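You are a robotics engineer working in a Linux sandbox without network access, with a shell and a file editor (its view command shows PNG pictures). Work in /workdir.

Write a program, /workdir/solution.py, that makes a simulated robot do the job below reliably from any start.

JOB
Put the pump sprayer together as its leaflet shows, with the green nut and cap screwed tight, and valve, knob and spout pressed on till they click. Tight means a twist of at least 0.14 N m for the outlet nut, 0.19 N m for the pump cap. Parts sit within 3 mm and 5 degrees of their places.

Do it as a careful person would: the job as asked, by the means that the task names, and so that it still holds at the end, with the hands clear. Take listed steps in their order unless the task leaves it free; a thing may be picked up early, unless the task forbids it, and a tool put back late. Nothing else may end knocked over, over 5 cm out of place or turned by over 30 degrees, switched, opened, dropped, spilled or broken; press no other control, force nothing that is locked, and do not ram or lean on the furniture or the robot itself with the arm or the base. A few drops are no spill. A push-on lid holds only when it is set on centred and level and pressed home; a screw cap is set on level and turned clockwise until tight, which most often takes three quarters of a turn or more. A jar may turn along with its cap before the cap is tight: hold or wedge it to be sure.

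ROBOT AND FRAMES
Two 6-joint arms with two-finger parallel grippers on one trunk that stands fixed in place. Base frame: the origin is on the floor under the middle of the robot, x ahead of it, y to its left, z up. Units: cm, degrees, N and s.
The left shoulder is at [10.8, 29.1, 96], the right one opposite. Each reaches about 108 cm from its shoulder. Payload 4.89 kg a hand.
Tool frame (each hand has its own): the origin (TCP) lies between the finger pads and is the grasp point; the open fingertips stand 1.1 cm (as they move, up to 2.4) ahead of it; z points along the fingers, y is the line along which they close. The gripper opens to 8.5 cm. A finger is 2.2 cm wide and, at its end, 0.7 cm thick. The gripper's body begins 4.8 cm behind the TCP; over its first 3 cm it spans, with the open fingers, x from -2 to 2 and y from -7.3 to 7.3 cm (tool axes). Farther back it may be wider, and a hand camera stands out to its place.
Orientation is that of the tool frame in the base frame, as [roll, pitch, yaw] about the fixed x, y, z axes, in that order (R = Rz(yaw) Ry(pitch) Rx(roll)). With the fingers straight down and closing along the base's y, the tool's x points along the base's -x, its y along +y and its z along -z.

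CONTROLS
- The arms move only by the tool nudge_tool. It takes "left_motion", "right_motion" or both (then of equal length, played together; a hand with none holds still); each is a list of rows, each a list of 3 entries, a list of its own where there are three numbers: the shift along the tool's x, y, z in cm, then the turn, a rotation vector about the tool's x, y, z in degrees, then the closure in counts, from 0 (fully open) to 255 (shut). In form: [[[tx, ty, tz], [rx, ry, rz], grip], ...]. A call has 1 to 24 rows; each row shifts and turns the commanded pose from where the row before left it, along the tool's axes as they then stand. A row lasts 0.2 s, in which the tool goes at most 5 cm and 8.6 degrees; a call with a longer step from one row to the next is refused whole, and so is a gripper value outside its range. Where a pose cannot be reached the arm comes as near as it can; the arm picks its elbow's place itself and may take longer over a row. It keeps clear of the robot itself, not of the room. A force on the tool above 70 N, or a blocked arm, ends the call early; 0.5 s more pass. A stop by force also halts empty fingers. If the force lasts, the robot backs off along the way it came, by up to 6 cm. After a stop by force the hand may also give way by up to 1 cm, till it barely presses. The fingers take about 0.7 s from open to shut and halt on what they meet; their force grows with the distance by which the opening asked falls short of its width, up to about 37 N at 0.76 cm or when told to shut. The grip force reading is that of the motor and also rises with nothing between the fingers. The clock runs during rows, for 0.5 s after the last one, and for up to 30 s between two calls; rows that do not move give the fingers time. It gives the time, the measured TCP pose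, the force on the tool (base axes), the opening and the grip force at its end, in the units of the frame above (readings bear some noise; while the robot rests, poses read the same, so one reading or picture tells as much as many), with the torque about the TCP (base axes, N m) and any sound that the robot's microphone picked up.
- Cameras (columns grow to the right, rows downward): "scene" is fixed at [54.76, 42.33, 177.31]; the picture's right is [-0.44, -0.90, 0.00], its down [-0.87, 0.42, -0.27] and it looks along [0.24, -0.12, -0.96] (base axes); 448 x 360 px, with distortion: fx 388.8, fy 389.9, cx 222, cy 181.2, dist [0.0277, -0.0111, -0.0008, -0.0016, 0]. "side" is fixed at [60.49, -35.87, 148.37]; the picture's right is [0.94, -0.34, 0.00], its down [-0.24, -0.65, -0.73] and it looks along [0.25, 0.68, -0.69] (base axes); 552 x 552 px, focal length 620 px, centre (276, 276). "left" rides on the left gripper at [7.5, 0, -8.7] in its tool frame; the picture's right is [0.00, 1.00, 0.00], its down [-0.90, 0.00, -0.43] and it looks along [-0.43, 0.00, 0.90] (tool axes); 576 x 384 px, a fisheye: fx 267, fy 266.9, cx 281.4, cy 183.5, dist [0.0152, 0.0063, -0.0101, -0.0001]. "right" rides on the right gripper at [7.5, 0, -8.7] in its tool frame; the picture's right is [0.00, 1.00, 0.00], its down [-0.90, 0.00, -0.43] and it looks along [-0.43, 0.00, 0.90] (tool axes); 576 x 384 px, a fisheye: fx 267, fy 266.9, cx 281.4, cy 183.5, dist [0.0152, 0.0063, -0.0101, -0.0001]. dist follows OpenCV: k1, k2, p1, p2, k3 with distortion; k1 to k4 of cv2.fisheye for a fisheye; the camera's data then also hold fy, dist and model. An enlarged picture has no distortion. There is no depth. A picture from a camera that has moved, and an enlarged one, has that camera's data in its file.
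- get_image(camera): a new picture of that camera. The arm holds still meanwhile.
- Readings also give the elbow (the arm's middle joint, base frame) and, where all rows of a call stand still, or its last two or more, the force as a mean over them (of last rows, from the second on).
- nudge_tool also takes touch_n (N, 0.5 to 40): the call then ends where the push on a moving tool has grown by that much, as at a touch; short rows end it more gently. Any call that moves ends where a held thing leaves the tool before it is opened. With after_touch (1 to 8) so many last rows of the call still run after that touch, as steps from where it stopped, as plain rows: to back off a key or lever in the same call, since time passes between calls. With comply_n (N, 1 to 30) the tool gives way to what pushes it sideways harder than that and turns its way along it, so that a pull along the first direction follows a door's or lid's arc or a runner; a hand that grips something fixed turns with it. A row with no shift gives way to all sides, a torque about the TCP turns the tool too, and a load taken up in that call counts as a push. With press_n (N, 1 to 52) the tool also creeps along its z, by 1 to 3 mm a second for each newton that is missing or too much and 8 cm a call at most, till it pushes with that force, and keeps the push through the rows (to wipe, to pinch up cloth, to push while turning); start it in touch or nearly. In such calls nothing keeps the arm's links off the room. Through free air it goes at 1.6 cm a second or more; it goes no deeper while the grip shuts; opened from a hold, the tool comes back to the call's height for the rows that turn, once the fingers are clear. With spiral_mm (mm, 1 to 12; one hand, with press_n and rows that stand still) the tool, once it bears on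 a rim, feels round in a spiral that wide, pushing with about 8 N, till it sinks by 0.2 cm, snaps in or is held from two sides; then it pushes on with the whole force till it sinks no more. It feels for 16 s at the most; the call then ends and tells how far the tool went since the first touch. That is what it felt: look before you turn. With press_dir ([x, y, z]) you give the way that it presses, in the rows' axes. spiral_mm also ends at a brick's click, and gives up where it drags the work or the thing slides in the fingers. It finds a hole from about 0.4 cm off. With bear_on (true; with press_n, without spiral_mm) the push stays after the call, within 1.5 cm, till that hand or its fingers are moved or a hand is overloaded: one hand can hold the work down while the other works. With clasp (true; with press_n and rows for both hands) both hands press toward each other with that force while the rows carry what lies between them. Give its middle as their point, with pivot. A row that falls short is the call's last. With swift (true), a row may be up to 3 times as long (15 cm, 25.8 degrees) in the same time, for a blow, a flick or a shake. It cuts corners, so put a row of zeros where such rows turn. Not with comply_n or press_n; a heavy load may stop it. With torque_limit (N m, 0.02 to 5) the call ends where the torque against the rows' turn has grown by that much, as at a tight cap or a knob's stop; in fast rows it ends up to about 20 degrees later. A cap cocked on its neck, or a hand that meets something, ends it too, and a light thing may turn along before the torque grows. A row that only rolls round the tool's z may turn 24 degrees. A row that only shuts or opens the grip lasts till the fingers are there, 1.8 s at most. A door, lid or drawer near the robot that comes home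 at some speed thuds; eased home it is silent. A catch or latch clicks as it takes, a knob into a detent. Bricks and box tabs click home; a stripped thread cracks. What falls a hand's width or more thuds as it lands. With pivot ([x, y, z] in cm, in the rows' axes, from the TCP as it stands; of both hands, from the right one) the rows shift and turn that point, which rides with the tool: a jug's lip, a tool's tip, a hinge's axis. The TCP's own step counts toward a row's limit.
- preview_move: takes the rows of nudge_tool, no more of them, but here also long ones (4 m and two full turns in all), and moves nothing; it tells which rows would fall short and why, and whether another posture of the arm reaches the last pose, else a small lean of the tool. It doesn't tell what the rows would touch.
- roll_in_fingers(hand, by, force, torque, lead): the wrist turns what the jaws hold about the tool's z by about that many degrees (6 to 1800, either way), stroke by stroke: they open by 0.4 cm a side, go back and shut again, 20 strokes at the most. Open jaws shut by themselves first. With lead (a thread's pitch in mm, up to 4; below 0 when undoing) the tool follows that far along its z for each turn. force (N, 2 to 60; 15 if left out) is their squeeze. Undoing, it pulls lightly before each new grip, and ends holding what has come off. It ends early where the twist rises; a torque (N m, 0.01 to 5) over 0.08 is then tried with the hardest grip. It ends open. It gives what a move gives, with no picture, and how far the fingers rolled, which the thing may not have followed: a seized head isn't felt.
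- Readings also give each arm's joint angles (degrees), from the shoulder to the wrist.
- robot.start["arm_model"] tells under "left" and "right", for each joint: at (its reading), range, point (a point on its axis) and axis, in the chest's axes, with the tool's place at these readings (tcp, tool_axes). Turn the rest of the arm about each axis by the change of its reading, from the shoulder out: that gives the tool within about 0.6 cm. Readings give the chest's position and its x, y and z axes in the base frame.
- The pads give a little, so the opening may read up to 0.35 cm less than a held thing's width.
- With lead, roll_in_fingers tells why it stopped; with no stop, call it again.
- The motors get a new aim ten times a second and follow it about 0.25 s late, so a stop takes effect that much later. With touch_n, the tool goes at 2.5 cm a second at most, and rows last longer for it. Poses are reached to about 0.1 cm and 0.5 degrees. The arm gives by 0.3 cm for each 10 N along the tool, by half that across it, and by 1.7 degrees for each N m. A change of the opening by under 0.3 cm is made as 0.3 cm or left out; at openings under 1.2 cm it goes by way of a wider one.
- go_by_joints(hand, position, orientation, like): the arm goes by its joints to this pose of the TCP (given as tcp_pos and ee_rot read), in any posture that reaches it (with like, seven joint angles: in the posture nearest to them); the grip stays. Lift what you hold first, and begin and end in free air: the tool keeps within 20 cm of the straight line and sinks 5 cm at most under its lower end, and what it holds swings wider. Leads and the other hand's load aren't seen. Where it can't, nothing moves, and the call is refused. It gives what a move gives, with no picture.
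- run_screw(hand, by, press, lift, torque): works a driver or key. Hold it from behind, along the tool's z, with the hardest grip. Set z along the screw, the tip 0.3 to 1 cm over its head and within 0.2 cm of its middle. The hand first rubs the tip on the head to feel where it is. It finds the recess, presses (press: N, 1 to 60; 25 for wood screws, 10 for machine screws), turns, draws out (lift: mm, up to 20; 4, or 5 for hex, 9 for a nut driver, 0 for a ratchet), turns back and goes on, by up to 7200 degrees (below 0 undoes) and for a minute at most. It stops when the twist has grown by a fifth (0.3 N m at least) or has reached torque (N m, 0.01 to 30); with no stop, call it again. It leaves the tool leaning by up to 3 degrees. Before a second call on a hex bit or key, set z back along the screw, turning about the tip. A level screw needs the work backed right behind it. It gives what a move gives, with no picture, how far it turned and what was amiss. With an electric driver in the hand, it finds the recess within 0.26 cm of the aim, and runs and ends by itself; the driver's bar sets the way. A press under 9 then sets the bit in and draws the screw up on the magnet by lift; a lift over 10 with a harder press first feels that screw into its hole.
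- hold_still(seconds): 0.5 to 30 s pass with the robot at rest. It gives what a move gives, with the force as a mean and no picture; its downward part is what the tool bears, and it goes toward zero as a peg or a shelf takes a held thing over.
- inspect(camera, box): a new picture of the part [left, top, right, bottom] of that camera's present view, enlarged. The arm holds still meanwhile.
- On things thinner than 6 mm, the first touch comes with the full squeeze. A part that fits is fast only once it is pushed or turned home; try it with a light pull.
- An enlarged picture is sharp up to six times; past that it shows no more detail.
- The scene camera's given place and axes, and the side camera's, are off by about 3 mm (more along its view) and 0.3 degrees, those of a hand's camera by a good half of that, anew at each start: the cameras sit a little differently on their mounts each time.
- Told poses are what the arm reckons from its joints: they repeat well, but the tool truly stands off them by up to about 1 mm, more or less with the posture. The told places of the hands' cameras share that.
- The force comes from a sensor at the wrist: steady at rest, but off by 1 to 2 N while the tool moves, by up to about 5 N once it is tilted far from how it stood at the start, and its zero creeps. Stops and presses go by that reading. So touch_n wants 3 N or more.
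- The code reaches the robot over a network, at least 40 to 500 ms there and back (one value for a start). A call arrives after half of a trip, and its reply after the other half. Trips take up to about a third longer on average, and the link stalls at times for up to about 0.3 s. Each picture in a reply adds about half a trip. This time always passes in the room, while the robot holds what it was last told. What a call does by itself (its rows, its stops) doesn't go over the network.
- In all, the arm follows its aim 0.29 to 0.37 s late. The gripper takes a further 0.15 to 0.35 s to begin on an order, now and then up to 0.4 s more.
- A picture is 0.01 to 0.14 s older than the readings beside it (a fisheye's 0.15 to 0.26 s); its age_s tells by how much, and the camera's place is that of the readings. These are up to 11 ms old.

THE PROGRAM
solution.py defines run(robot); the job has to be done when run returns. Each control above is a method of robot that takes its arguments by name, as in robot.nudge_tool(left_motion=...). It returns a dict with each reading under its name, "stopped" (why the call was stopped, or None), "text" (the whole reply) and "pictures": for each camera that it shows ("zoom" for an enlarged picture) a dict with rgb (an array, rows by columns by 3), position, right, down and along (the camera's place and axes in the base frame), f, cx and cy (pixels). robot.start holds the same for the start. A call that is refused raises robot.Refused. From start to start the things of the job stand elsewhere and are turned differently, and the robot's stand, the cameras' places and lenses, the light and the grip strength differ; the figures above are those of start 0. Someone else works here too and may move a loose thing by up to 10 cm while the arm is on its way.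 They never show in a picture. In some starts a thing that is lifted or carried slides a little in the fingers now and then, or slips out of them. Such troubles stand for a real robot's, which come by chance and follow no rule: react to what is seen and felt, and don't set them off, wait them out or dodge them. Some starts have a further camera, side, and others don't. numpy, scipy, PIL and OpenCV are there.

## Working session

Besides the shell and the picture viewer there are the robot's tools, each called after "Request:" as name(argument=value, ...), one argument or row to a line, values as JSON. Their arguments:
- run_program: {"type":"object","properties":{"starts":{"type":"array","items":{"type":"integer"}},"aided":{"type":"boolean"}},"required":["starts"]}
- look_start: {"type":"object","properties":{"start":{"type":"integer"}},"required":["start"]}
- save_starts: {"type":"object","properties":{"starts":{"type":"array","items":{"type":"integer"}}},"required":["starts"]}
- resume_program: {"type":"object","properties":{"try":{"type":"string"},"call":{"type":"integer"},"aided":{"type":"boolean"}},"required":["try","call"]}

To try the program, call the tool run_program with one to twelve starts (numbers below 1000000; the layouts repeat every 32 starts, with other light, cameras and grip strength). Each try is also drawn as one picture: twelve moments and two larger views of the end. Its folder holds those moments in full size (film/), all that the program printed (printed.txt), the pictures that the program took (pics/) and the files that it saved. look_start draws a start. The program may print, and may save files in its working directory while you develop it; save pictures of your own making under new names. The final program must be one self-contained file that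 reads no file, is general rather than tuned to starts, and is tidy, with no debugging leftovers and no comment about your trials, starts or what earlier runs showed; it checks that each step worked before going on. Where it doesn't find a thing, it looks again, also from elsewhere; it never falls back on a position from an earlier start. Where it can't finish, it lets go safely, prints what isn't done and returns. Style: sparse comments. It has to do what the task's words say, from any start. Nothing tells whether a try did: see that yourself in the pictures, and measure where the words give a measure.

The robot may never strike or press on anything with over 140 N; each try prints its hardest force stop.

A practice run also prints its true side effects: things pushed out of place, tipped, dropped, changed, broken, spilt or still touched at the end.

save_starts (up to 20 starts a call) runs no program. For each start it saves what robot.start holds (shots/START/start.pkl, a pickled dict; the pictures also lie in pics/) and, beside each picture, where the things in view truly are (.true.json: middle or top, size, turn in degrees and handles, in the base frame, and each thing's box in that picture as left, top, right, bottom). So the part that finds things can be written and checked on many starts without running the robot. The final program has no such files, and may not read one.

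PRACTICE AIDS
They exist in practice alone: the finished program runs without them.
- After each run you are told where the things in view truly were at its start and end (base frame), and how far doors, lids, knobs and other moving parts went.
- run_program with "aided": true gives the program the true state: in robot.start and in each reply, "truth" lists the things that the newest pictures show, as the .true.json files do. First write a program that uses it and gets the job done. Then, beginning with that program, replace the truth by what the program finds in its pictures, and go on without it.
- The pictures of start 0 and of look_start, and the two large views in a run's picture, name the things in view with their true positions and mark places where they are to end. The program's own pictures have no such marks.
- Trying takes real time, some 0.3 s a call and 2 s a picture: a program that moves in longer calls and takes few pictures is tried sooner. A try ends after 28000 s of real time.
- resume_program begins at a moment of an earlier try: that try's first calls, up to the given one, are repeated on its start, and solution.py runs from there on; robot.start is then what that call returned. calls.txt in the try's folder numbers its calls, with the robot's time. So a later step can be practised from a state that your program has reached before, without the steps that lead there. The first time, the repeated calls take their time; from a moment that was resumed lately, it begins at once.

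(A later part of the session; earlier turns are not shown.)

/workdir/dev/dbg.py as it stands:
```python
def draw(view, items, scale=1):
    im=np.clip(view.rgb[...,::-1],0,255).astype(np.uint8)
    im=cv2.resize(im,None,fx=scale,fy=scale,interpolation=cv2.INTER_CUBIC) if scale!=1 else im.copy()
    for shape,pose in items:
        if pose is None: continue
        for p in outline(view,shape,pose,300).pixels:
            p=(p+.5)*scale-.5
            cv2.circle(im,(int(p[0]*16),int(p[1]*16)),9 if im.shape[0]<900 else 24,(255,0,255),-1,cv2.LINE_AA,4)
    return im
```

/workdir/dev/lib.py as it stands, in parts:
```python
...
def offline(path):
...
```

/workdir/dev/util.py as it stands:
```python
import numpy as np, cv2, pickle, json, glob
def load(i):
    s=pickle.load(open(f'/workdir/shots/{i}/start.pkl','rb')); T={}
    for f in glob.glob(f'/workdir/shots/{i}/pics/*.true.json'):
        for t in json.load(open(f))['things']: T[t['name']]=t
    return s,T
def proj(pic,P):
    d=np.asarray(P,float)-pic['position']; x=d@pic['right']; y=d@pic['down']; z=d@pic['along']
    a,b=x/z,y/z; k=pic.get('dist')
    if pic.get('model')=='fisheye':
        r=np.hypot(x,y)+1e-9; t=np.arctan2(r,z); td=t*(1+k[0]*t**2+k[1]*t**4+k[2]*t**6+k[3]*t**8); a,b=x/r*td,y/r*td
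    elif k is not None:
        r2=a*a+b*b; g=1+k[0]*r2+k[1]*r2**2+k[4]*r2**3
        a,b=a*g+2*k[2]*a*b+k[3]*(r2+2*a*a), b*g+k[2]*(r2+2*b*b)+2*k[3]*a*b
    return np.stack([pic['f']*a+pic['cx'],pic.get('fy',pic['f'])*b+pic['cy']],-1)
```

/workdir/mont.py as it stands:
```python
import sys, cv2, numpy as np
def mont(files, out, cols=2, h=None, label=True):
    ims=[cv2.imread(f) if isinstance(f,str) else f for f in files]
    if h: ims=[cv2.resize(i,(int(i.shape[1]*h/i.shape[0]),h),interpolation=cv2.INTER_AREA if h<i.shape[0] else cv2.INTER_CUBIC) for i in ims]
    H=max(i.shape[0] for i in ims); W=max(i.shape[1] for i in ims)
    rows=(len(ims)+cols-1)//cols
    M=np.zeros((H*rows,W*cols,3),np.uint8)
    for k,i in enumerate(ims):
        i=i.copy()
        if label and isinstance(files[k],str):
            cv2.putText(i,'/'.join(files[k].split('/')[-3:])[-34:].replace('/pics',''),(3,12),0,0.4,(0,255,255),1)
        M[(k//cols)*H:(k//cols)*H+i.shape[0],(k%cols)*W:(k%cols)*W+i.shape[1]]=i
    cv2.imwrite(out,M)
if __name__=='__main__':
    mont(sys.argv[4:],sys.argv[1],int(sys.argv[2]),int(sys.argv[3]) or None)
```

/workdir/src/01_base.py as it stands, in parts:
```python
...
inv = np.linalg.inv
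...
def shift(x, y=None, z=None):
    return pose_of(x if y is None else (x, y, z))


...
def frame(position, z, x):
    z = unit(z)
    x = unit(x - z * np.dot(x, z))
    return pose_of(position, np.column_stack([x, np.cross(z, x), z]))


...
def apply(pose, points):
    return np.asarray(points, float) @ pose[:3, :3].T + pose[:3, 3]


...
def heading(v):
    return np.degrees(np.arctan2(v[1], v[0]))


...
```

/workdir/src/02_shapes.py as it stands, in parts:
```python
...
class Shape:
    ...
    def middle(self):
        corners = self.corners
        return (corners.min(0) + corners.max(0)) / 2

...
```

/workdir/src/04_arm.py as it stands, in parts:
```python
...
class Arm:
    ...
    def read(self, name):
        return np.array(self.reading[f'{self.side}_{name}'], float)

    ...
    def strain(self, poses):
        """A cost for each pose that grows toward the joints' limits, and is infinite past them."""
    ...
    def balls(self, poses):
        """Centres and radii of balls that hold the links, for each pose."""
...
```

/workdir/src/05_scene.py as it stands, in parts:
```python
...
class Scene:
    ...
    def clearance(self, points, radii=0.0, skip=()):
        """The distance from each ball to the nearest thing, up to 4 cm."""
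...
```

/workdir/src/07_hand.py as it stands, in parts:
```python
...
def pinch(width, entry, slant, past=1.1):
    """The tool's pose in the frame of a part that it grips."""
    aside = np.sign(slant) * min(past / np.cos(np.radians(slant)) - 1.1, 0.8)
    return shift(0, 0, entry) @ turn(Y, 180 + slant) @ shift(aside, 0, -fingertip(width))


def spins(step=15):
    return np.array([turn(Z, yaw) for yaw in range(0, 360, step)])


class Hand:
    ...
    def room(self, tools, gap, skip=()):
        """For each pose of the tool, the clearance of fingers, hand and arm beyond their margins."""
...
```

```bash
cd /workdir; cat src/05_scene.py src/06_eyes.py
```

```text
# ---------------------------------------------------------------- where things are

PARTS = ('tube', 'nut', 'valve', 'ring', 'barrel', 'plunger', 'cap', 'knob', 'spout')
# how a part comes to rest on its side: the slant of its axis, and its turns about that axis
LYING = {'tube': (87, [0]), 'nut': (90, [0]), 'valve': (90, [0]), 'barrel': (86.7, [0]),
         'plunger': (92.5, [0]), 'cap': (90, [0]), 'knob': (68, [0]), 'spout': (90, [82, -82])}
UPSIDE_DOWN = ('nut', 'valve', 'barrel', 'cap', 'knob')
HOLES = {'tube': TUBE_HOLE @ shift(0, 0, 1.2), 'plunger': PLUNGER_HOLE @ shift(0, 0, 1.2)}
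BLOB_CUES = {'tube': 'blue', 'nut': 'green', 'valve': 'red', 'ring': 'orange', 'cap': 'green',
             'knob': 'yellow', 'spout': 'dark', 'block': 'wood', 'rest': 'wood'}
FLAT = (2, 2, 0.01, 0.01, 0.01, 10)


def resting(name, pose):
    """The pose shifted so that the part rests on the table with its middle over the origin."""
    middle = apply(pose, SHAPES[name].middle)
    return shift(-middle[0], -middle[1], TABLE_Z - apply(pose, SHAPES[name].corners)[:, 2].min()) @ pose


def stances(name, step=15, any_way=True):
    """The ways in which a thing is laid out on the table, or else may have fallen there."""
    turns = [turn(Z, yaw) for yaw in range(0, 360, step)]
    poses = turns if name in ('tank', 'block') else [] if name in ('tube', 'spout') else [HOME]
    if any_way and name in UPSIDE_DOWN:
        poses.append(turn(X, 180))
    if name in LYING and (any_way or name in ('nut', 'valve', 'spout')):
        slant, rolls = LYING[name]
        poses += [pose @ turn(Y, slant) @ turn(Z, roll) for pose in turns for roll in rolls]
    return [resting(name, pose) for pose in poses]


class Scene:
    """The last known pose of each thing. Parts that are mounted go with the tank."""

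    def __init__(self):
        self.poses, self.mounted = {}, {}

    def put(self, name, pose):
        self.poses[name] = pose
        if name == 'tank':
            self.poses.update({part: pose @ seat for part, seat in self.mounted.items()})

    def middle(self, name):
        return apply(self.poses[name], SHAPES[name].middle)

    def shape(self, skip=()):
        shape = Shape()
        for name, pose in self.poses.items():
            if name not in skip:
                shape.add(SHAPES[name], pose)
        return shape

    def clearance(self, points, radii=0.0, skip=()):
        """The distance from each ball to the nearest thing, up to 4 cm."""
        flat = points.reshape(-1, 3)
        radii = np.broadcast_to(radii, points.shape[:-1]).ravel()
        best = np.full(len(flat), 4.0)
        for name, pose in self.poses.items():
            if name not in skip:
                offset = flat - self.middle(name)
                reach = 999 if name == 'table' else 1.3 * SHAPES[name].extent + 4 + radii
                near = np.flatnonzero(np.einsum('ij,ij->i', offset, offset) < reach ** 2)
                gaps = SHAPES[name].gap(apply(inv(pose), flat[near])) - radii[near]
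                best[near] = np.minimum(best[near], gaps)
        return best.reshape(points.shape[:-1])

    def table_points(self, step, border=0.0):
        xs, ys = (np.linspace(border - h, h - border, round(2 * (h - border) / step) + 1)
                  for h in TABLE_HALF)
        return apply(self.poses['table'], [(x, y, 0) for x in xs for y in ys])

    def over_table(self, points, border=0.0):
        local = apply(inv(self.poses['table']), points)
        return (np.abs(local[..., :2]) < np.subtract(TABLE_HALF, border)).all(-1)

    def white(self, view):
        """The colour cast of a camera, from the well-lit part of the grey table."""
        points = self.table_points(1.5, 2)
        colours = view.sample(view.project(points[view.shows(points)])[None])[0]
        colours = colours[colours.mean(1) > np.percentile(colours.mean(1), 40)]
        colour = np.median(colours, 0)
        return colour / colour.mean()

    def find_table(self, view):
        """Finds the table and the leaflet, which stands at its back."""
        ahead = view.on_plane(view.size / 2, TABLE_Z)
        guesses = [standing(*ahead[:2], yaw) for yaw in range(0, 180, 3)]
        table = locate(view, SHAPES['table'], guesses, 45, FLAT).pose
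        if table is None:
            return False
        options = []
        for quarter in range(4):
            pose = table @ turn(Z, 90 * quarter)
            if angle(pose[:3, 0], pose[:3, 3] * [1, 1, 0]) < 75:
                guesses = [pose @ standing(8, y, yaw, 0) for y in (-10, 10) for yaw in range(-16, 17, 4)]
                options.append((locate(view, SHAPES['leaflet'], guesses, 14, FLAT), pose))
        leaflet, table = max(options, key=lambda option: option[0].score)
        table = locate(view, SHAPES['table'], [table @ turn(Z, yaw) for yaw in (-2, 0, 2)], 3, FLAT)
        if min(table.score, leaflet.score) < 0.25:
            return False
        self.poses.update(table=table.pose, leaflet=leaflet.pose)
        return True

    def blobs(self, view, name):
        """Places on the table that have the colour of a thing."""
        smooth = cv2.GaussianBlur(view.rgb, (0, 0), 1.2)
        if BLOB_CUES[name] == 'dark':
            grey = np.clip(smooth.mean(-1), 0, 255).astype(np.uint8)
            mask = grey < 0.5 * cv2.medianBlur(grey, 2 * round(view.focal / 40) + 1)
        else:
            mask = cue_map(BLOB_CUES[name], smooth)[..., 0] > 0.4
        mask = cv2.morphologyEx(mask.astype(np.uint8), cv2.MORPH_OPEN, np.ones((3, 3)))
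        _, _, stats, centres = cv2.connectedComponentsWithStats(mask)
        spots = view.on_plane(centres[1:], TABLE_Z + (5 if name == 'block' else 1.3))
        areas = stats[1:, cv2.CC_STAT_AREA] / np.array([view.scale(spot) for spot in spots]) ** 2
        likely = self.over_table(spots, -2) & (areas > 0.7)
        if likely.any():
            likely &= ~view.things.crossed(view.eye, spots) & ~view.robot.crossed(view.eye, spots)
        return [spots[i] for i in np.argsort(-areas) if likely[i]][:12]

    def best_at(self, view, name, spots, spread, any_way):
        """The best fit of a thing that rests on the table near any of these spots."""
        shape = SHAPES[name]
        for step in (15, 5):
            best, poses = NO_FIT, stances(name, step, any_way)
            for spot in spots if poses else []:
                fit = locate(view, shape, [shift(*spot[:2], 0) @ pose for pose in poses], spread, FLAT)
                if fit.score > best.score and self.has_room(name, fit.pose):
                    best = fit
            if not best.score:
                break
            spots, spread = [apply(best.pose, shape.middle)], 0.6 * shape.extent
        return best

    def has_room(self, name, pose):
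        corners = apply(pose, SHAPES[name].corners)
        return (self.over_table(corners.mean(0))
                and self.clearance(corners, skip=('table', name)).min() > -0.9)

    def search(self, view, name, any_way=False):
        """The best fit of a thing anywhere on the table."""
        view.things = self.shape(skip=('table', name))
        if name in HOLES and not any_way:
            return locate(view, SHAPES[name], [self.poses['block'] @ HOLES[name]], 0.5, FLAT)
        extent = SHAPES[name].extent
        if name in BLOB_CUES:
            spread = 1.5 + (1.2 if name == 'tube' else 0.4) * extent
            return self.best_at(view, name, self.blobs(view, name), spread, any_way)
        return self.best_at(view, name, self.table_points(2 * extent, extent), 1.25 * extent, any_way)


# ---------------------------------------------------------------- cameras

class Overhead:
    """The scene camera, enlarged tile by tile."""

    def __init__(self, robot, arms):
        self.robot, self.arms, self.white = robot, arms, 1.0
        self.size = np.array(robot.start['pictures']['scene']['rgb'].shape[1::-1])

    def picture(self):
        tile, tiles = np.round(self.size / 2.8), []
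        for cell in sorted(itertools.product((0, 0.5, 1), repeat=2), key=lambda c: -c.count(0.5)):
            corner = np.round((self.size - tile) * cell)
            box = np.r_[corner, corner + tile].astype(int).tolist()
            tiles.append(self.robot.inspect(camera='scene', box=box)['pictures']['zoom'])
        return stitch(tiles)

    def view(self, picture=None):
        view = View(picture or self.picture(), self.white)
        for arm in self.arms:
            view.robot.add(arm.shape())
        return view


class HandCamera:
    def __init__(self, robot, arm):
        self.robot, self.arm = robot, arm
        self.white, self.mount = 1.0, np.zeros(6)
        lens = robot.start['pictures'][arm.side]
        self.focal, self.centre = lens['f'], np.array([lens['cx'], lens['cy']])
        self.size = np.array(lens['rgb'].shape[1::-1])

    def view(self, points, border=12):
        """A view of these points, as large as it can be."""
        self.arm.settle()
        local = apply(inv(self.arm.pose @ CAMERA), points)
        off_axis = np.radians(angle(local, Z))[:, None]
        pixels = np.clip(self.centre + self.focal * off_axis * unit(local[:, :2]), 0, self.size)
        half = np.clip(np.ptp(pixels, axis=0).max() / 2 + border, 50, self.size[1] / 2)
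        middle = np.clip((pixels.min(0) + pixels.max(0)) / 2, half, self.size - half)
        box = np.r_[middle - half, middle + half].astype(int).tolist()
        picture = self.robot.inspect(camera=self.arm.side, box=box)['pictures']['zoom']
        view = View(picture, self.white, self.mount)
        view.robot = self.arm.hand_shape()
        return view

    def calibrate(self, sightings, tank):
        """Solves for the camera's mount and the tank's pose from fits in several views."""
        marks = np.vstack([circle(5.6, 10.4, 6), circle(1.6, 13, 4), circle(6.2, 5, 3),
                           apply(OUTLET, circle(0.5, 12, 3)), apply(VALVE_BOSS, circle(0.5, 12, 3))])
        seen = [view.project(apply(pose, marks)) for view, pose in sightings]
        spread = np.r_[[0.3] * 3, [0.3] * 3, 9, 9, 90, [0.03] * 3 * len(sightings)]

        def placed(unknown):
            return shift(*unknown[6:8], 0) @ tank @ turn(Z, unknown[8])

        def misses(unknown):
            parts = [unknown / spread]
            for (view, _), pixels, slip in zip(sightings, seen, unknown[9:].reshape(-1, 3)):
                view.pose = shift(slip) @ view.told @ twist(unknown[:6])
                parts.append((view.project(apply(placed(unknown), marks)) - pixels).ravel())
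            return np.concatenate(parts)

        unknown = least_squares(misses, np.zeros(len(spread)), x_scale=spread, loss='soft_l1').x
        self.mount = unknown[:6]
        return placed(unknown), np.sqrt(np.mean(misses(unknown)[len(spread):] ** 2))
```

```bash
cd /workdir; cat src/07_hand.py dev/hooks.py dev/e0.py dev/e1.py dev/lib.py dev/state.py
```

```text
# ---------------------------------------------------------------- handling

# The fingertips' edge crosses the part's axis at the height 'entry' and reaches 'past' it
# sideways; the hand leans from that axis by one of the 'slants'.
Grip = namedtuple('Grip', 'width entry slants past', defaults=[1.1])
Plan = namedtuple('Plan', 'cost tool width')
NO_PLAN = Plan(np.inf, None, 0)
STAND_OFF, LEEWAY = 6.0, 1.0


def pinch(width, entry, slant, past=1.1):
    """The tool's pose in the frame of a part that it grips."""
    aside = np.sign(slant) * min(past / np.cos(np.radians(slant)) - 1.1, 0.8)
    return shift(0, 0, entry) @ turn(Y, 180 + slant) @ shift(aside, 0, -fingertip(width))


def spins(step=15):
    return np.array([turn(Z, yaw) for yaw in range(0, 360, step)])


class Hand:
    """The working arm with its camera: it plans its ways, looks, picks up and sets down."""

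    def __init__(self, robot, arm, scene):
        self.arm, self.scene, self.camera = arm, scene, HandCamera(robot, arm)
        self.held, self.hold, self.width = None, HOME, 0.0

    def room(self, tools, gap, skip=()):
        """For each pose of the tool, the clearance of fingers, hand and arm beyond their margins."""
        fingers, palm = (apply_each(tools, points) for points in hand_points(round(gap, 1)))
        near = self.scene.clearance
        room = np.min([near(fingers, skip=(*skip, 'table')).min(1) - 0.1,
                       near(palm, skip=skip).min(1) - 0.5,
                       near(*self.arm.balls(tools), skip=skip).min(1) - 0.8], axis=0)
        return np.where(fingers[..., 2].min(1) > TABLE_Z + 0.06, room, -1.0)

    def costs(self, tools, gap, skip=(), rise=2.0, back=STAND_OFF):
        """The cost of working at each pose, coming to it along the fingers or from above."""
        tools = np.reshape(tools, (-1, 4, 4))
        stages = (tools, tools @ shift(0, 0, -back), shift(0, 0, rise) @ tools)
        cost = np.mean([self.arm.strain(stage) for stage in stages], axis=0)
        least = np.full(len(tools), 4.0)
        for stage in stages:
            able = np.isfinite(cost) & (least > 0)
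            if able.any():
                least[able] = np.minimum(least[able], self.room(stage[able], gap, skip))
        return np.where(least > 0, cost + 2 * ramp(least, 2.0, 0) ** 2, np.inf)

    def effort(self, tools):
        """A small cost for being far from the present pose."""
        rolls = self.arm.posture(tools).roll - self.arm.posture(self.arm.aim).roll
        return (norm(tools[:, :3, 3] - self.arm.aim[:3, 3], axis=1) / 100 + np.abs(rolls) / 300
                + angle(tools[:, :3, 2], self.arm.aim[:3, 2]) / 200)

    def shortfall(self, path):
        """By how much a way lacks clearance; less is asked of it near its ends."""
        poses = np.array([self.arm.aim] + [pose for a, b in zip([self.arm.aim] + path, path)
                                           for pose in straight(a, b, 2.3)])
        if not np.isfinite(self.arm.strain(poses[1:])).all():
            return np.inf
        room = self.room(poses, self.arm.gap, (self.held,))
        if self.held:
            load = apply_each(poses @ self.hold, SHAPES[self.held].skin(1.0))
            room = np.minimum(room, self.scene.clearance(load, skip=(self.held,)).min(1))
        tips = poses[:, :3, 3]
        asked = np.minimum(room[0] + 0.15 * norm(tips - tips[0], axis=1),
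                           room[-1] + 0.15 * norm(tips - tips[-1], axis=1))
        return (np.minimum(asked - 0.05, 1.6) - room).max()

    def travel(self, goal):
        """Goes to a pose by the lowest way that is clear."""
        arm, start = self.arm, self.arm.aim
        path = arm.glide(start, goal)
        lack = self.shortfall(path)
        detours = itertools.product((0, 3, 6, 10, 15, 21), (0, 7, 16, 28))
        for up, back in sorted(detours, key=sum):
            if lack <= 0:
                break
            top = max(start[2, 3], goal[2, 3]) + up
            a, b = (shift((top - p[2, 3]) * Z + back * unit((arm.base - p[:3, 3]) * [1, 1, 0])) @ p
                    for p in (start, goal))
            other = straight(start, a) + arm.glide(a, b) + [b] + straight(b, goal)
            other_lack = self.shortfall(other)
            if other_lack < lack:
                path, lack = other, other_lack
        if lack > 1.0:
            raise Trouble('there is no clear way')
        self.check(arm.follow(path))

    def check(self, stopped):
        if self.held and self.arm.gap < self.width - 0.6:
            name, self.held = self.held, None
            raise Trouble(f'the {name} left the fingers')
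        if stopped:
            raise Trouble(f'the arm was stopped: {stopped}')

    def viewpoint(self, target, away, roll=None):
        """The best pose from which the camera sees a point that far ahead of the fingers."""
        leans = [turn(level(azimuth), lean) for lean in (0, 12, 25, 40, 55)
                 for azimuth in range(0, 360, 30 if lean else 360)]
        tools = [shift(target) @ lean @ turn(Y, 180) @ shift(0, 0, -away) for lean in leans]
        tools = np.array([self.arm.rolled(tool, r) for tool in tools
                          for r in (range(-120, 121, 40) if roll is None else [roll])])
        cost = (self.costs(tools, self.arm.gap, (self.held,), 0, 0) + self.effort(tools)
                + angle(tools[:, :3, 2], -Z) / 25)
        things = self.scene.shape(skip=('table', self.held))
        for i in np.flatnonzero(np.isfinite(cost)):
            eye = apply(tools[i], CAMERA[:3, 3])
            cost[i] += 2 * things.crossed(eye, target + circle(1, 0, 6), 0, 0.75).mean()
        if not np.isfinite(cost.min()):
            raise Trouble('there is no place to look from')
        return tools[cost.argmin()]

    def view_of(self, *names, grow=1.0):
        points = np.vstack([apply(self.scene.poses[name], SHAPES[name].corners) for name in names])
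        view = self.camera.view(np.vstack([points + grow * d for d in (X, -X, Y, -Y)]))
        view.things = self.scene.shape(skip=('table', *names))
        return view

    def calibrate(self):
        """Looks at the tank from several sides, to learn how the camera sits on the hand."""
        scene, sightings = self.scene, []
        self.arm.set_gap(FULL_GAP)
        for roll, away in ((0, 16), (-95, 9), (0, 8), (95, 9)):
            self.travel(self.viewpoint(apply(scene.poses['tank'], (0, 0, 11)), away, roll))
            if not sightings:
                view = self.camera.view(scene.poses['tank'][:3, 3] + circle(30, 0))
                view.things = scene.shape(skip=('table',))
                self.camera.white = self.camera.white * scene.white(view)
            view = self.camera.view(apply(scene.poses['tank'], circle(7.3, 10.4)))
            view.things = scene.shape(skip=('table', 'tank'))
            guesses = [scene.poses['tank'] @ turn(Z, yaw) for yaw in (-6, -3, 0, 3, 6)]
            fit = locate(view, SHAPES['tank'], guesses, 2.0, (1, 1, 0.5, 0.6, 0.6, 5))
            if fit.score < 0.5:
                raise Trouble('the tank is not where it was')
            sightings.append((view, fit.pose))
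        tank, miss = self.camera.calibrate(sightings, scene.poses['tank'])
        if miss > 2.5:
            raise Trouble('the views of the tank disagree')
        scene.put('tank', tank)

    def plan(self, name, grips, goals, rise=2.0, step=15):
        """The best way to take a part by one of the grips, so that it can go to one of the goals."""
        part, best = self.scene.poses[name], NO_PLAN
        if angle(part[:3, 2], Z) % 170 > 20:
            part = frame(part[:3, 3], part[:3, 2], Z)
        for rank, grip in enumerate(grips):
            gap = grip.width + LEEWAY
            for slant in sorted({*grip.slants, *np.negative(grip.slants)}, key=abs):
                hold = pinch(grip.width, grip.entry, slant, grip.past)
                tools = part @ spins(step) @ hold
                tools = tools[(tools[:, 2, 2] < -0.5) & (np.abs(tools[:, 2, 1]) < 0.3)]
                penalty = 0.5 * rank + abs(slant) / 40
                if len(tools) == 0 or penalty > best.cost:
                    continue
                cost = (self.costs(tools, gap, (name,), rise) + self.effort(tools) + penalty
                        + 4 * np.abs(tools[:, 2, 1]))
                if cost.min() < best.cost:
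                    cost += self.costs(goals @ hold, gap, (name,)).min()
                if cost.min() < best.cost:
                    best = Plan(cost.min(), tools[cost.argmin()], grip.width)
        return best

    def take(self, name, plan, rise=2.0):
        arm = self.arm
        arm.set_gap(plan.width + LEEWAY)
        self.check(arm.slide(plan.tool @ shift(0, 0, -3.5)))
        self.check(arm.slide(plan.tool, 0.5, touch_n=5))
        arm.set_gap(plan.width - 0.8)
        if abs(arm.gap - plan.width + 0.1) > 0.45:
            self.let_go(plan.width)
            raise Trouble(f'the {name} was missed')
        self.held, self.width = name, arm.gap
        self.hold = inv(arm.pose) @ self.scene.poses[name]
        self.hold[1, 3] -= apply(self.hold, SHAPES[name].middle * Z)[1]
        self.check(arm.slide(shift(0, 0, rise) @ arm.aim, 1.5))

    def let_go(self, width=None, back=STAND_OFF):
        arm = self.arm
        if self.held:
            self.scene.put(self.held, arm.pose @ self.hold)
        self.held = None
        arm.set_gap((width or self.width) + LEEWAY)
        self.check(arm.slide(arm.aim @ shift(0, 0, -back), 2.0))

    def see_hold(self, view):
        """Measures how the part sits in the fingers; tells by how much that has changed."""
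        tool, shape = self.arm.pose, SHAPES[self.held]
        view.things = Shape()
        grip = (0, 0, fingertip(self.width) - 0.7)
        guesses = [tool @ turn(Y, slip, grip) @ self.hold for slip in (0, -4, 4, -9, 9, -16, 16)]
        fit = locate(view, shape, guesses, 1.0, (0.3, 0.05, 0.15, 0.7, 8, 0.7), tool[:3, :3], False)
        if fit.score < 0.35:
            raise Trouble(f'the {self.held} cannot be made out in the fingers')
        self.hold = inv(tool) @ fit.pose

# ======== dev hooks
import pickle, base64, os
np.set_printoptions(precision=2,suppress=True,linewidth=170)
class Proxy:
    def __init__(s,rb,n=0): s.rb=rb; s.n=n; s.start=rb.start; s.Refused=rb.Refused; s.truth={}; s.t=0; s.verbose=False
    def __getattr__(s,k):
        f=getattr(s.rb,k)
        def g(**kw):
            r=f(**kw); s.n+=1; s.t=r.get('t',s.t)
            for t in r.get('truth',[]) or []: s.truth[t['name'].split()[-1]]=t
            extra=[l for l in r.get('text','').split('\n') if l.split(':')[0] not in r and not l.startswith(('left_','right_','chest'))] if k not in('inspect','get_image') else []
            if r.get('stopped') or extra or r.get('sound'): print('   #%d t%.0f %s: %s %s %s'%(s.n,s.t,k,r.get('stopped') or '',r.get('sound') or '',' '.join(extra)[:260]))
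            return r
        return g
PX=None; SHOT=[0]
def log(*a): print('#%d t%.0f'%(PX.n,PX.t),*a,flush=True)
def draw(view, items, scale=1):
    im=np.clip(view.rgb[...,::-1],0,255).astype(np.uint8).copy()
    for shape,pose in items:
        if pose is None: continue
        for p in outline(view,shape,pose,160).pixels:
            cv2.circle(im,(int(p[0]*16),int(p[1]*16)),9,(255,0,255),-1,cv2.LINE_AA,4)
    return im
_locate=locate
QUIET=[False]
def locate(view,shape,guesses,spread,slack,axes=np.eye(3),keep_height=True):
    f=_locate(view,shape,guesses,spread,slack,axes,keep_height)
    if view.size[0]<700 and not QUIET[0]:
        name=next((k for k,v in SHAPES.items() if v is shape),'work')
        SHOT[0]+=1; tag='v%03d_%02d_%s'%(PX.n,SHOT[0]%100,name)
        cv2.imwrite(tag+'.jpg',draw(view,[(shape,f.pose)]))
        view.cache={}
        pickle.dump((dict(view.__dict__,rgb=view.rgb.astype(np.float16),robot=view.robot.__dict__,things=view.things.__dict__),name,shape.__dict__,guesses,spread,slack,axes,keep_height,f.pose),open(tag+'.pkl','wb'))
        if f.pose is not None:
            g=min(guesses,key=lambda g:norm(rotation_between(g,f.pose)))
            log('  fit',tag,'%.2f'%f.score,'d',(apply(f.pose,shape.middle)-apply(g,shape.middle))@axes,'r',g[:3,:3]@rotation_between(g,f.pose)@axes)
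        else: log('  fit',tag,'none')
    return f
def save_state(tag,job):
    h=job.hand
    st=dict(n=PX.n,poses=job.scene.poses,mounted=job.scene.mounted,white=job.over.white,side=h.arm.side,cam=(h.camera.white,h.camera.mount),
            held=(h.held,h.hold,h.width),arms=[(a.aim,a.closure) for a in job.arms],
            start={k:v for k,v in PX.start.items() if k in('arm_model','chest position')},
            lens={k:(p['f'],p['cx'],p['cy'],p['rgb'].shape) for k,p in PX.start['pictures'].items()})
    pickle.dump(st,open('state_%s.pkl'%tag,'wb')); log('saved',tag)
def load_state(robot,blob,job):
    global PX
    st=pickle.loads(base64.b64decode(blob))
    PX=Proxy(robot,st['n']); s=dict(robot.start); s.update(st['start'])
    if 'left_tcp_pos' not in s: s.update(robot.hold_still(seconds=0.5)); PX.n+=1
    s['pictures']={k:dict(f=f,cx=cx,cy=cy,rgb=np.zeros(sh,np.uint8)) for k,(f,cx,cy,sh) in st['lens'].items()}
    PX.start=s; job.robot=PX
    job.arms=[Arm(PX,k) for k in('left','right')]
    for a,(aim,c) in zip(job.arms,st['arms']): a.aim,a.closure=aim,c
    job.scene=Scene(); job.scene.poses=st['poses']; job.scene.mounted=st['mounted']
    job.over=Overhead(PX,job.arms); job.over.white=st['white']
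    job.hand=h=Hand(PX,job.arms[st['side']=='right'],job.scene); h.camera.white,h.camera.mount=st['cam']; h.held,h.hold,h.width=st['held']
    return job

class J: pass
def begin(robot):
    global PX
    if 'BLOB' in globals(): return load_state(robot,BLOB,J())
    j=J(); robot=j.robot=PX=Proxy(robot)
    arms=j.arms=[Arm(robot,s) for s in ('left','right')]
    for a in arms: a.follow(a.glide(a.aim,a.tuck()))
    over=j.over=Overhead(robot,arms); pic=over.picture(); sc=j.scene=Scene(); v=over.view(pic)
    sc.find_table(v); over.white=sc.white(v); v=over.view(pic)
    for n in ('tank','block','rest','cap','knob','ring','nut','valve','tube','plunger','barrel','spout'):
        f=sc.search(v,n); sc.put(n,f.pose)
    arm=min(arms,key=lambda a:norm(a.base-sc.middle('tank')))
    h=j.hand=Hand(robot,arm,sc); QUIET[0]=True; h.calibrate(); QUIET[0]=False; log(h.camera.mount)
    save_state('cal',j)
    return j
def fetch(j,name,grips,goals,rise=2.0,step=15):
    h,sc=j.hand,j.scene
    for k in range(3):
        p=h.plan(name,grips,goals,rise,step)
        pre=p.tool@shift(0,0,-STAND_OFF)
        if k and distance(pre,h.arm.aim)<2 and norm(rotation_between(pre,h.arm.aim))<8: break
        log('plan',name,round(p.cost,2),'tilt',round(angle(p.tool[:3,2],-Z)),'roll',h.arm.posture(p.tool).roll)
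        h.arm.set_gap(p.width+LEEWAY); h.travel(pre)
        v=h.view_of(name,grow=1.5); m=sc.middle(name)
        f=locate(v,SHAPES[name],[turn(Z,d,m)@sc.poses[name] for d in (0,-8,8)],2,(1,1,.05,.5,.5,10)); sc.put(name,f.pose)
    h.take(name,p,rise); log('took',name,h.arm.gap,p.width,h.arm.read('grip_force'),h.arm.read('force'))
def hover(j,local,height,base='tank',spin=True):
    h,sc=j.hand,j.scene; name=h.held
    goal=lambda: sc.poses[base]@local if base else local
    tools=goal()@(spins() if spin else HOME[None])@inv(h.hold)
    cost=h.costs(tools,h.width+LEEWAY,(name,),height)+h.effort(tools)
    log('goal cost',cost.min())
    h.travel(shift(0,0,height)@tools[cost.argmin()])
    pts=apply(h.arm.pose@h.hold,SHAPES[name].corners)
    if base=='tank': pts=np.vstack([pts,apply(sc.poses['tank'],circle(6.3,10.4))])
    if base=='rest': pts=np.vstack([pts,apply(sc.poses['rest'],circle(3.3,0))])
    v=h.camera.view(pts); h.see_hold(v); part=h.arm.pose@h.hold; sc.put(name,part)
    if base:
        v.things=sc.shape(skip=('table',base))
        f=locate(v,SHAPES[base],[sc.poses[base]],1,(.5,.5,.01,.01,.01,2)); sc.put(base,f.pose)
    tgt=pose_of(goal()[:3,3],upright(part)[:3,:3]) if spin else goal()
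    tool=tgt@inv(h.hold); h.arm.slide(shift(0,0,height)@tool)
    return tool
def rel(j): 
    h=j.hand; return apply(inv(j.scene.poses['tank']),(h.arm.pose@h.hold)[:3,3])
def lower(j,tool,touch=4,step=.4):
    a=j.hand.arm; s=a.slide(tool,step,touch_n=touch); log('lower',bool(s),'part at',rel(j),'F',a.read('force'),'T',a.read('torque')); return s
def photo(j,tag,lean=35,away=7):
    h,sc=j.hand,j.scene
    v=h.camera.view(apply(sc.poses['tank'],np.vstack([circle(6.5,10),circle(3,19)])))
    cv2.imwrite('p_%s.jpg'%tag,draw(v,[])); log('truth',{k:(apply(inv(sc.poses['tank']),t['centre']),t['tilt']) for k,t in PX.truth.items() if k in SHAPES and norm((np.array(t['centre'])-sc.poses['tank'][:3,3])[:2])<6.5})
    return v
def spots(j,name):
    h,sc=j.hand,j.scene
    pts=sc.table_points(4,8); others=sc.shape(skip=('table',name))
    free=np.minimum(others.gap(pts+Z),12)
    cost=np.abs(norm((pts-h.arm.base)[:,:2],axis=1)-68)/15+norm(pts-sc.middle(name),axis=1)/30+(12-free)/3
    return pts[np.argsort(cost)[:8]]

def run(robot):
    j=begin(robot); h,sc=j.hand,j.scene; a=h.arm
    seat=OUTLET@shift(0,0,1.2)
    fetch(j,'tube',[Grip(1.7,10.7,(0,15,30,45),.7)],sc.poses['tank']@shift(0,0,.5)@seat@spins(),7.5)
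    tool=hover(j,shift(0,0,.5)@seat,12)
    lower(j,tool); h.let_go(); photo(j,'tube'); sc.mounted['tube']=seat; sc.put('tank',sc.poses['tank'])
    save_state('tube',j)
    S=np.array([shift(p)@s for p in spots(j,'nut') for s in spins(30)])
    fetch(j,'nut',[Grip(2.9,.8,(45,),1.15)],S)
    tools=S@inv(h.hold); c=h.costs(tools,3.9,('nut',))+h.effort(tools)
    tool=hover(j,S[c.argmin()],1.5,None); lower(j,shift(0,0,-.3)@tool); h.let_go()
    seat=OUTLET@shift(0,0,11)
    fetch(j,'nut',[Grip(2.46,2.5,(0,))],sc.poses['tank']@seat@spins())
    tool=hover(j,seat,3.2); lower(j,shift(0,0,-.5)@tool); photo(j,'nut')
    save_state('nuton',j)
import glob,sys,pickle,json
sys.path[:0]=['/workdir','/workdir/dev']
for f in sorted(glob.glob('/workdir/src/*.py'))+['/workdir/dev/dbg.py']: exec(compile(open(f).read(),f,'exec'))
from mont import mont
from util import load
np.set_printoptions(precision=3,suppress=True,linewidth=160)
def offline(path):
    global BLOB
    import base64
    st=pickle.load(open(path,'rb'))
    class RB: pass
    rb=RB(); rb.start=dict(st['start'],pictures={k:dict(f=f,cx=cx,cy=cy,rgb=np.zeros(sh,np.uint8)) for k,(f,cx,cy,sh) in st['lens'].items()})
    for s,(aim,c) in zip(('left','right'),st['arms']):
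        rb.start.update({s+'_tcp_pos':aim[:3,3],s+'_ee_rot':Rotation.from_matrix(aim[:3,:3]).as_euler('xyz',degrees=True),s+'_finger_gap':8.5*(1-c/255)})
    sc=Scene(); sc.poses=st['poses']; sc.mounted=st['mounted']
    h=Hand(rb,Arm(rb,st['side']),sc); h.held,h.hold,h.width=st['held']
    return h,sc
# usage: state.py runs/xxx tag  -> tmp/state.py with the blob
import sys,base64,pickle
b=open(f'{sys.argv[1]}/state_{sys.argv[2]}.pkl','rb').read()
open('/workdir/tmp/state.py','w').write('\nBLOB=%r\n'%base64.b64encode(b)); print('resume at call',pickle.loads(b)['n'])
```

```bash
cd /workdir; ls runs | tail -20; ls runs/010_start8 | head -50; cat runs/010_start8/printed.txt | tail -30
```

```text
006_start8
007_start0
007_start1
007_start2
007_start3
007_start4
007_start5
007_start6
007_start7
008_start10
008_start11
008_start12
008_start13
008_start14
008_start15
008_start8
008_start9
009_start14
009_start8
010_start8
calls.txt
film
film.png
p_tube.jpg
pics
printed.txt
solution.py
state_cal.pkl
state_tube.pkl
v029_01_tube.jpg
v029_01_tube.pkl
v036_02_tube.jpg
v036_02_tube.pkl
v036_03_tank.jpg
v036_03_tank.pkl
#25 t52 [ 0.12 -0.15  0.38  0.17  0.12  0.05]
#25 t52 saved cal
#25 t52 plan tube 2.13 tilt 15 roll [98.39]
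#29 t57   fit v029_01_tube 0.86 d [-0.14 -0.05 -0.03] r [-0.03  0.    0.45]
#33 t64 took tube 1.68 1.7 26.0 [1.5 0.8 0. ]
#33 t64 goal cost 1.4459420950367274
#36 t69   fit v036_02_tube 0.81 d [-0.05  0.03 -0.03] r [-0.18 -0.06  0.01]
#36 t69   fit v036_03_tank 0.75 d [-0.   -0.01 -0.  ] r [-0.   -0.   -0.02]
#39 t78 lower False part at [-4.63 -0.11  1.87] F [0.9 0.5 0.3] T [-0.05  0.12  0.03]
#43 t82 truth {'tank': (array([ 2.97, -0.12,  6.5 ]), 0), 'tube': (array([-4.66, -0.13,  7.1 ]), 0)}
#43 t82 saved tube
Traceback (most recent call last):
  File "solution.py", line 1268, in run
    fetch(j,'nut',[Grip(2.9,.8,(45,),1.15)],S)
    ~~~~~^^^^^^^^^^^^^^^^^^^^^^^^^^^^^^^^^^^^^
  File "solution.py", line 1220, in fetch
    pre=p.tool@shift(0,0,-STAND_OFF)
        ~~~~~~^~~~~~~~~~~~~~~~~~~~~~
ValueError: matmul: Input operand 0 does not have enough dimensions (has 0, gufunc core with signature (n?,k),(k,m?)->(n?,m?) requires 1)
```

View /workdir/start0/pics/000_scene.png

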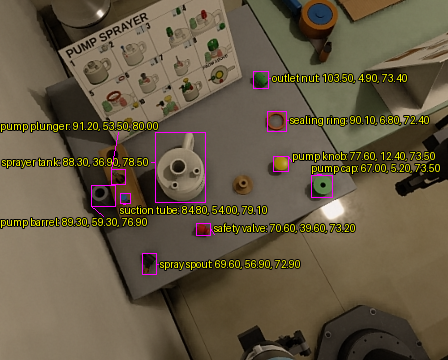

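View /workdir/start0/pics/000_side.png

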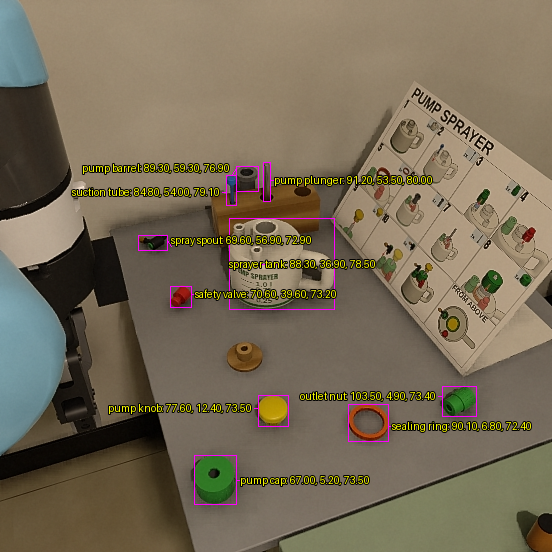

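```bash
cd /workdir; cat > tmp/d1.py <<'E'
exec(open('/workdir/dev/lib.py').read())
h,sc=offline('runs/010_start8/state_tube.pkl')
T=sc.poses['table']
for n,p in sc.poses.items(): print(n, apply(inv(T),sc.middle(n)), p[:3,2])
print('table',T[:3,3],heading(T[:3,0]))
part=sc.poses['nut']; part=frame(part[:3,3],part[:3,2],Z)
for slant in (45,-45):
    hold=pinch(2.9,.8,slant,1.15)
    tools=part@spins(15)@hold
    tools=tools[(tools[:,2,2]<-.5)&(np.abs(tools[:,2,1])<.3)]
    for t in tools:
        st=[t,t@shift(0,0,-6),shift(0,0,2)@t]
        print(slant,t[:3,2],t[:3,0],[h.arm.strain(s)[0].round(2) for s in st],[h.room(s[None],3.9,('nut',))[0].round(2) for s in st])
        for s in st[:2]:
            c,r=h.arm.balls(s); d=sc.clearance(c,r,('nut',))[0]; print('   ball',d.argmin(),d.min(),apply(inv(T),c[0,d.argmin()]))
E
python3 tmp/d1.py
```

```text
table [0. 0. 0.] [ 0. -0.  1.]
leaflet [19.466 -2.844 13.081] [ 0. -0.  1.]
tank [-7.536  8.972  6.498] [-0.  0.  1.]
block [-14.442  24.849   3.748] [-0.  0.  1.]
rest [-18.448  -5.502   1.198] [-0. -0.  1.]
cap [-26.2    -4.934   1.548] [-0.  0.  1.]
knob [-13.76  -18.357   1.498] [ 0. -0.  1.]
ring [-10.778 -26.123   0.373] [-0.  0.  1.]
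nut [-27.973 -23.097   1.448] [-0.121 -0.993 -0.   ]
valve [-4.983 -8.303  1.248] [-0.996  0.091 -0.   ]
tube [-14.575  11.771   7.098] [-0.  0.  1.]
plunger [-14.242  24.891   8.048] [-0.  0.  1.]
barrel [-25.828   9.576   4.948] [-0.  0.  1.]
spout [-28.271 -15.047   0.851] [ 0.767 -0.642 -0.   ]
table [90.9   34.849 72.002] 0.0942132422615952
45 [ 0.086  0.702 -0.707] [-0.086 -0.702 -0.707] [np.float64(0.35), np.float64(0.39), np.float64(0.35)] [np.float64(0.97), np.float64(-2.11), np.float64(0.97)]
   ball 3 1.772783926698934 [-30.175 -40.905  19.827]
   ball 3 -1.3124175951607278 [-30.695 -45.116  24.07 ]
45 [ 0.267  0.68  -0.683] [ 0.096 -0.724 -0.683] [np.float64(0.44), np.float64(0.46), np.float64(0.44)] [np.float64(-1.0), np.float64(3.2), np.float64(3.04)]
   ball 0 4.0 [-32.695 -34.751  13.6  ]
   ball 0 4.0 [-34.305 -38.827  17.698]
45 [-0.096  0.724 -0.683] [-0.267 -0.68  -0.683] [np.float64(0.29), np.float64(0.32), np.float64(0.29)] [np.float64(-1.0), np.float64(-4.63), np.float64(-0.29)]
   ball 3 0.5113173155231152 [-25.454 -41.489  19.201]
   ball 3 -3.833992334628192 [-24.884 -45.834  23.299]
-45 [-0.096  0.724 -0.683] [0.267 0.68  0.683] [np.float64(0.0), np.float64(0.0), np.float64(0.0)] [np.float64(-1.0), np.float64(-4.63), np.float64(-0.29)]
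   ball 3 0.5113173155231223 [-25.454 -41.489  19.201]
   ball 3 -3.833992334628192 [-24.884 -45.834  23.299]
-45 [ 0.086  0.702 -0.707] [0.086 0.702 0.707] [np.float64(0.0), np.float64(0.0), np.float64(0.0)] [np.float64(0.97), np.float64(-2.11), np.float64(0.97)]
   ball 3 1.7727839266989314 [-30.175 -40.905  19.827]
   ball 3 -1.3124175951607295 [-30.695 -45.116  24.07 ]
-45 [ 0.267  0.68  -0.683] [-0.096  0.724  0.683] [np.float64(0.04), np.float64(0.0), np.float64(0.04)] [np.float64(-1.0), np.float64(3.2), np.float64(3.04)]
   ball 0 4.0 [-32.695 -34.751  13.6  ]
   ball 0 4.0 [-34.305 -38.827  17.698]
```

```bash
cd /workdir; ls shots | head -30; ls shots/8 shots/8/pics; cat mont.py
```

```text
0
1
10
11
12
13
14
15
2
3
4
5
6
7
8
9
shots/8:
pics
start.pkl

shots/8/pics:
000_left.json
000_left.png
000_left.true.json
000_right.json
000_right.png
000_right.true.json
000_scene.json
000_scene.png
000_scene.true.json
000_side.json
000_side.png
000_side.true.json
import sys, cv2, numpy as np
def mont(files, out, cols=2, h=None, label=True):
    ims=[cv2.imread(f) if isinstance(f,str) else f for f in files]
    if h: ims=[cv2.resize(i,(int(i.shape[1]*h/i.shape[0]),h),interpolation=cv2.INTER_AREA if h<i.shape[0] else cv2.INTER_CUBIC) for i in ims]
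    H=max(i.shape[0] for i in ims); W=max(i.shape[1] for i in ims)
    rows=(len(ims)+cols-1)//cols
    M=np.zeros((H*rows,W*cols,3),np.uint8)
    for k,i in enumerate(ims):
        i=i.copy()
        if label and isinstance(files[k],str):
            cv2.putText(i,'/'.join(files[k].split('/')[-3:])[-34:].replace('/pics',''),(3,12),0,0.4,(0,255,255),1)
        M[(k//cols)*H:(k//cols)*H+i.shape[0],(k%cols)*W:(k%cols)*W+i.shape[1]]=i
    cv2.imwrite(out,M)
if __name__=='__main__':
    mont(sys.argv[4:],sys.argv[1],int(sys.argv[2]),int(sys.argv[3]) or None)
```

```bash
cd /workdir; python3 mont.py tmp/m.png 4 0 $(for i in 0 1 2 3 4 5 6 7 8 9 10 11 12 13 14 15; do echo shots/$i/pics/000_scene.png; done)
```

```text
(no output)
```

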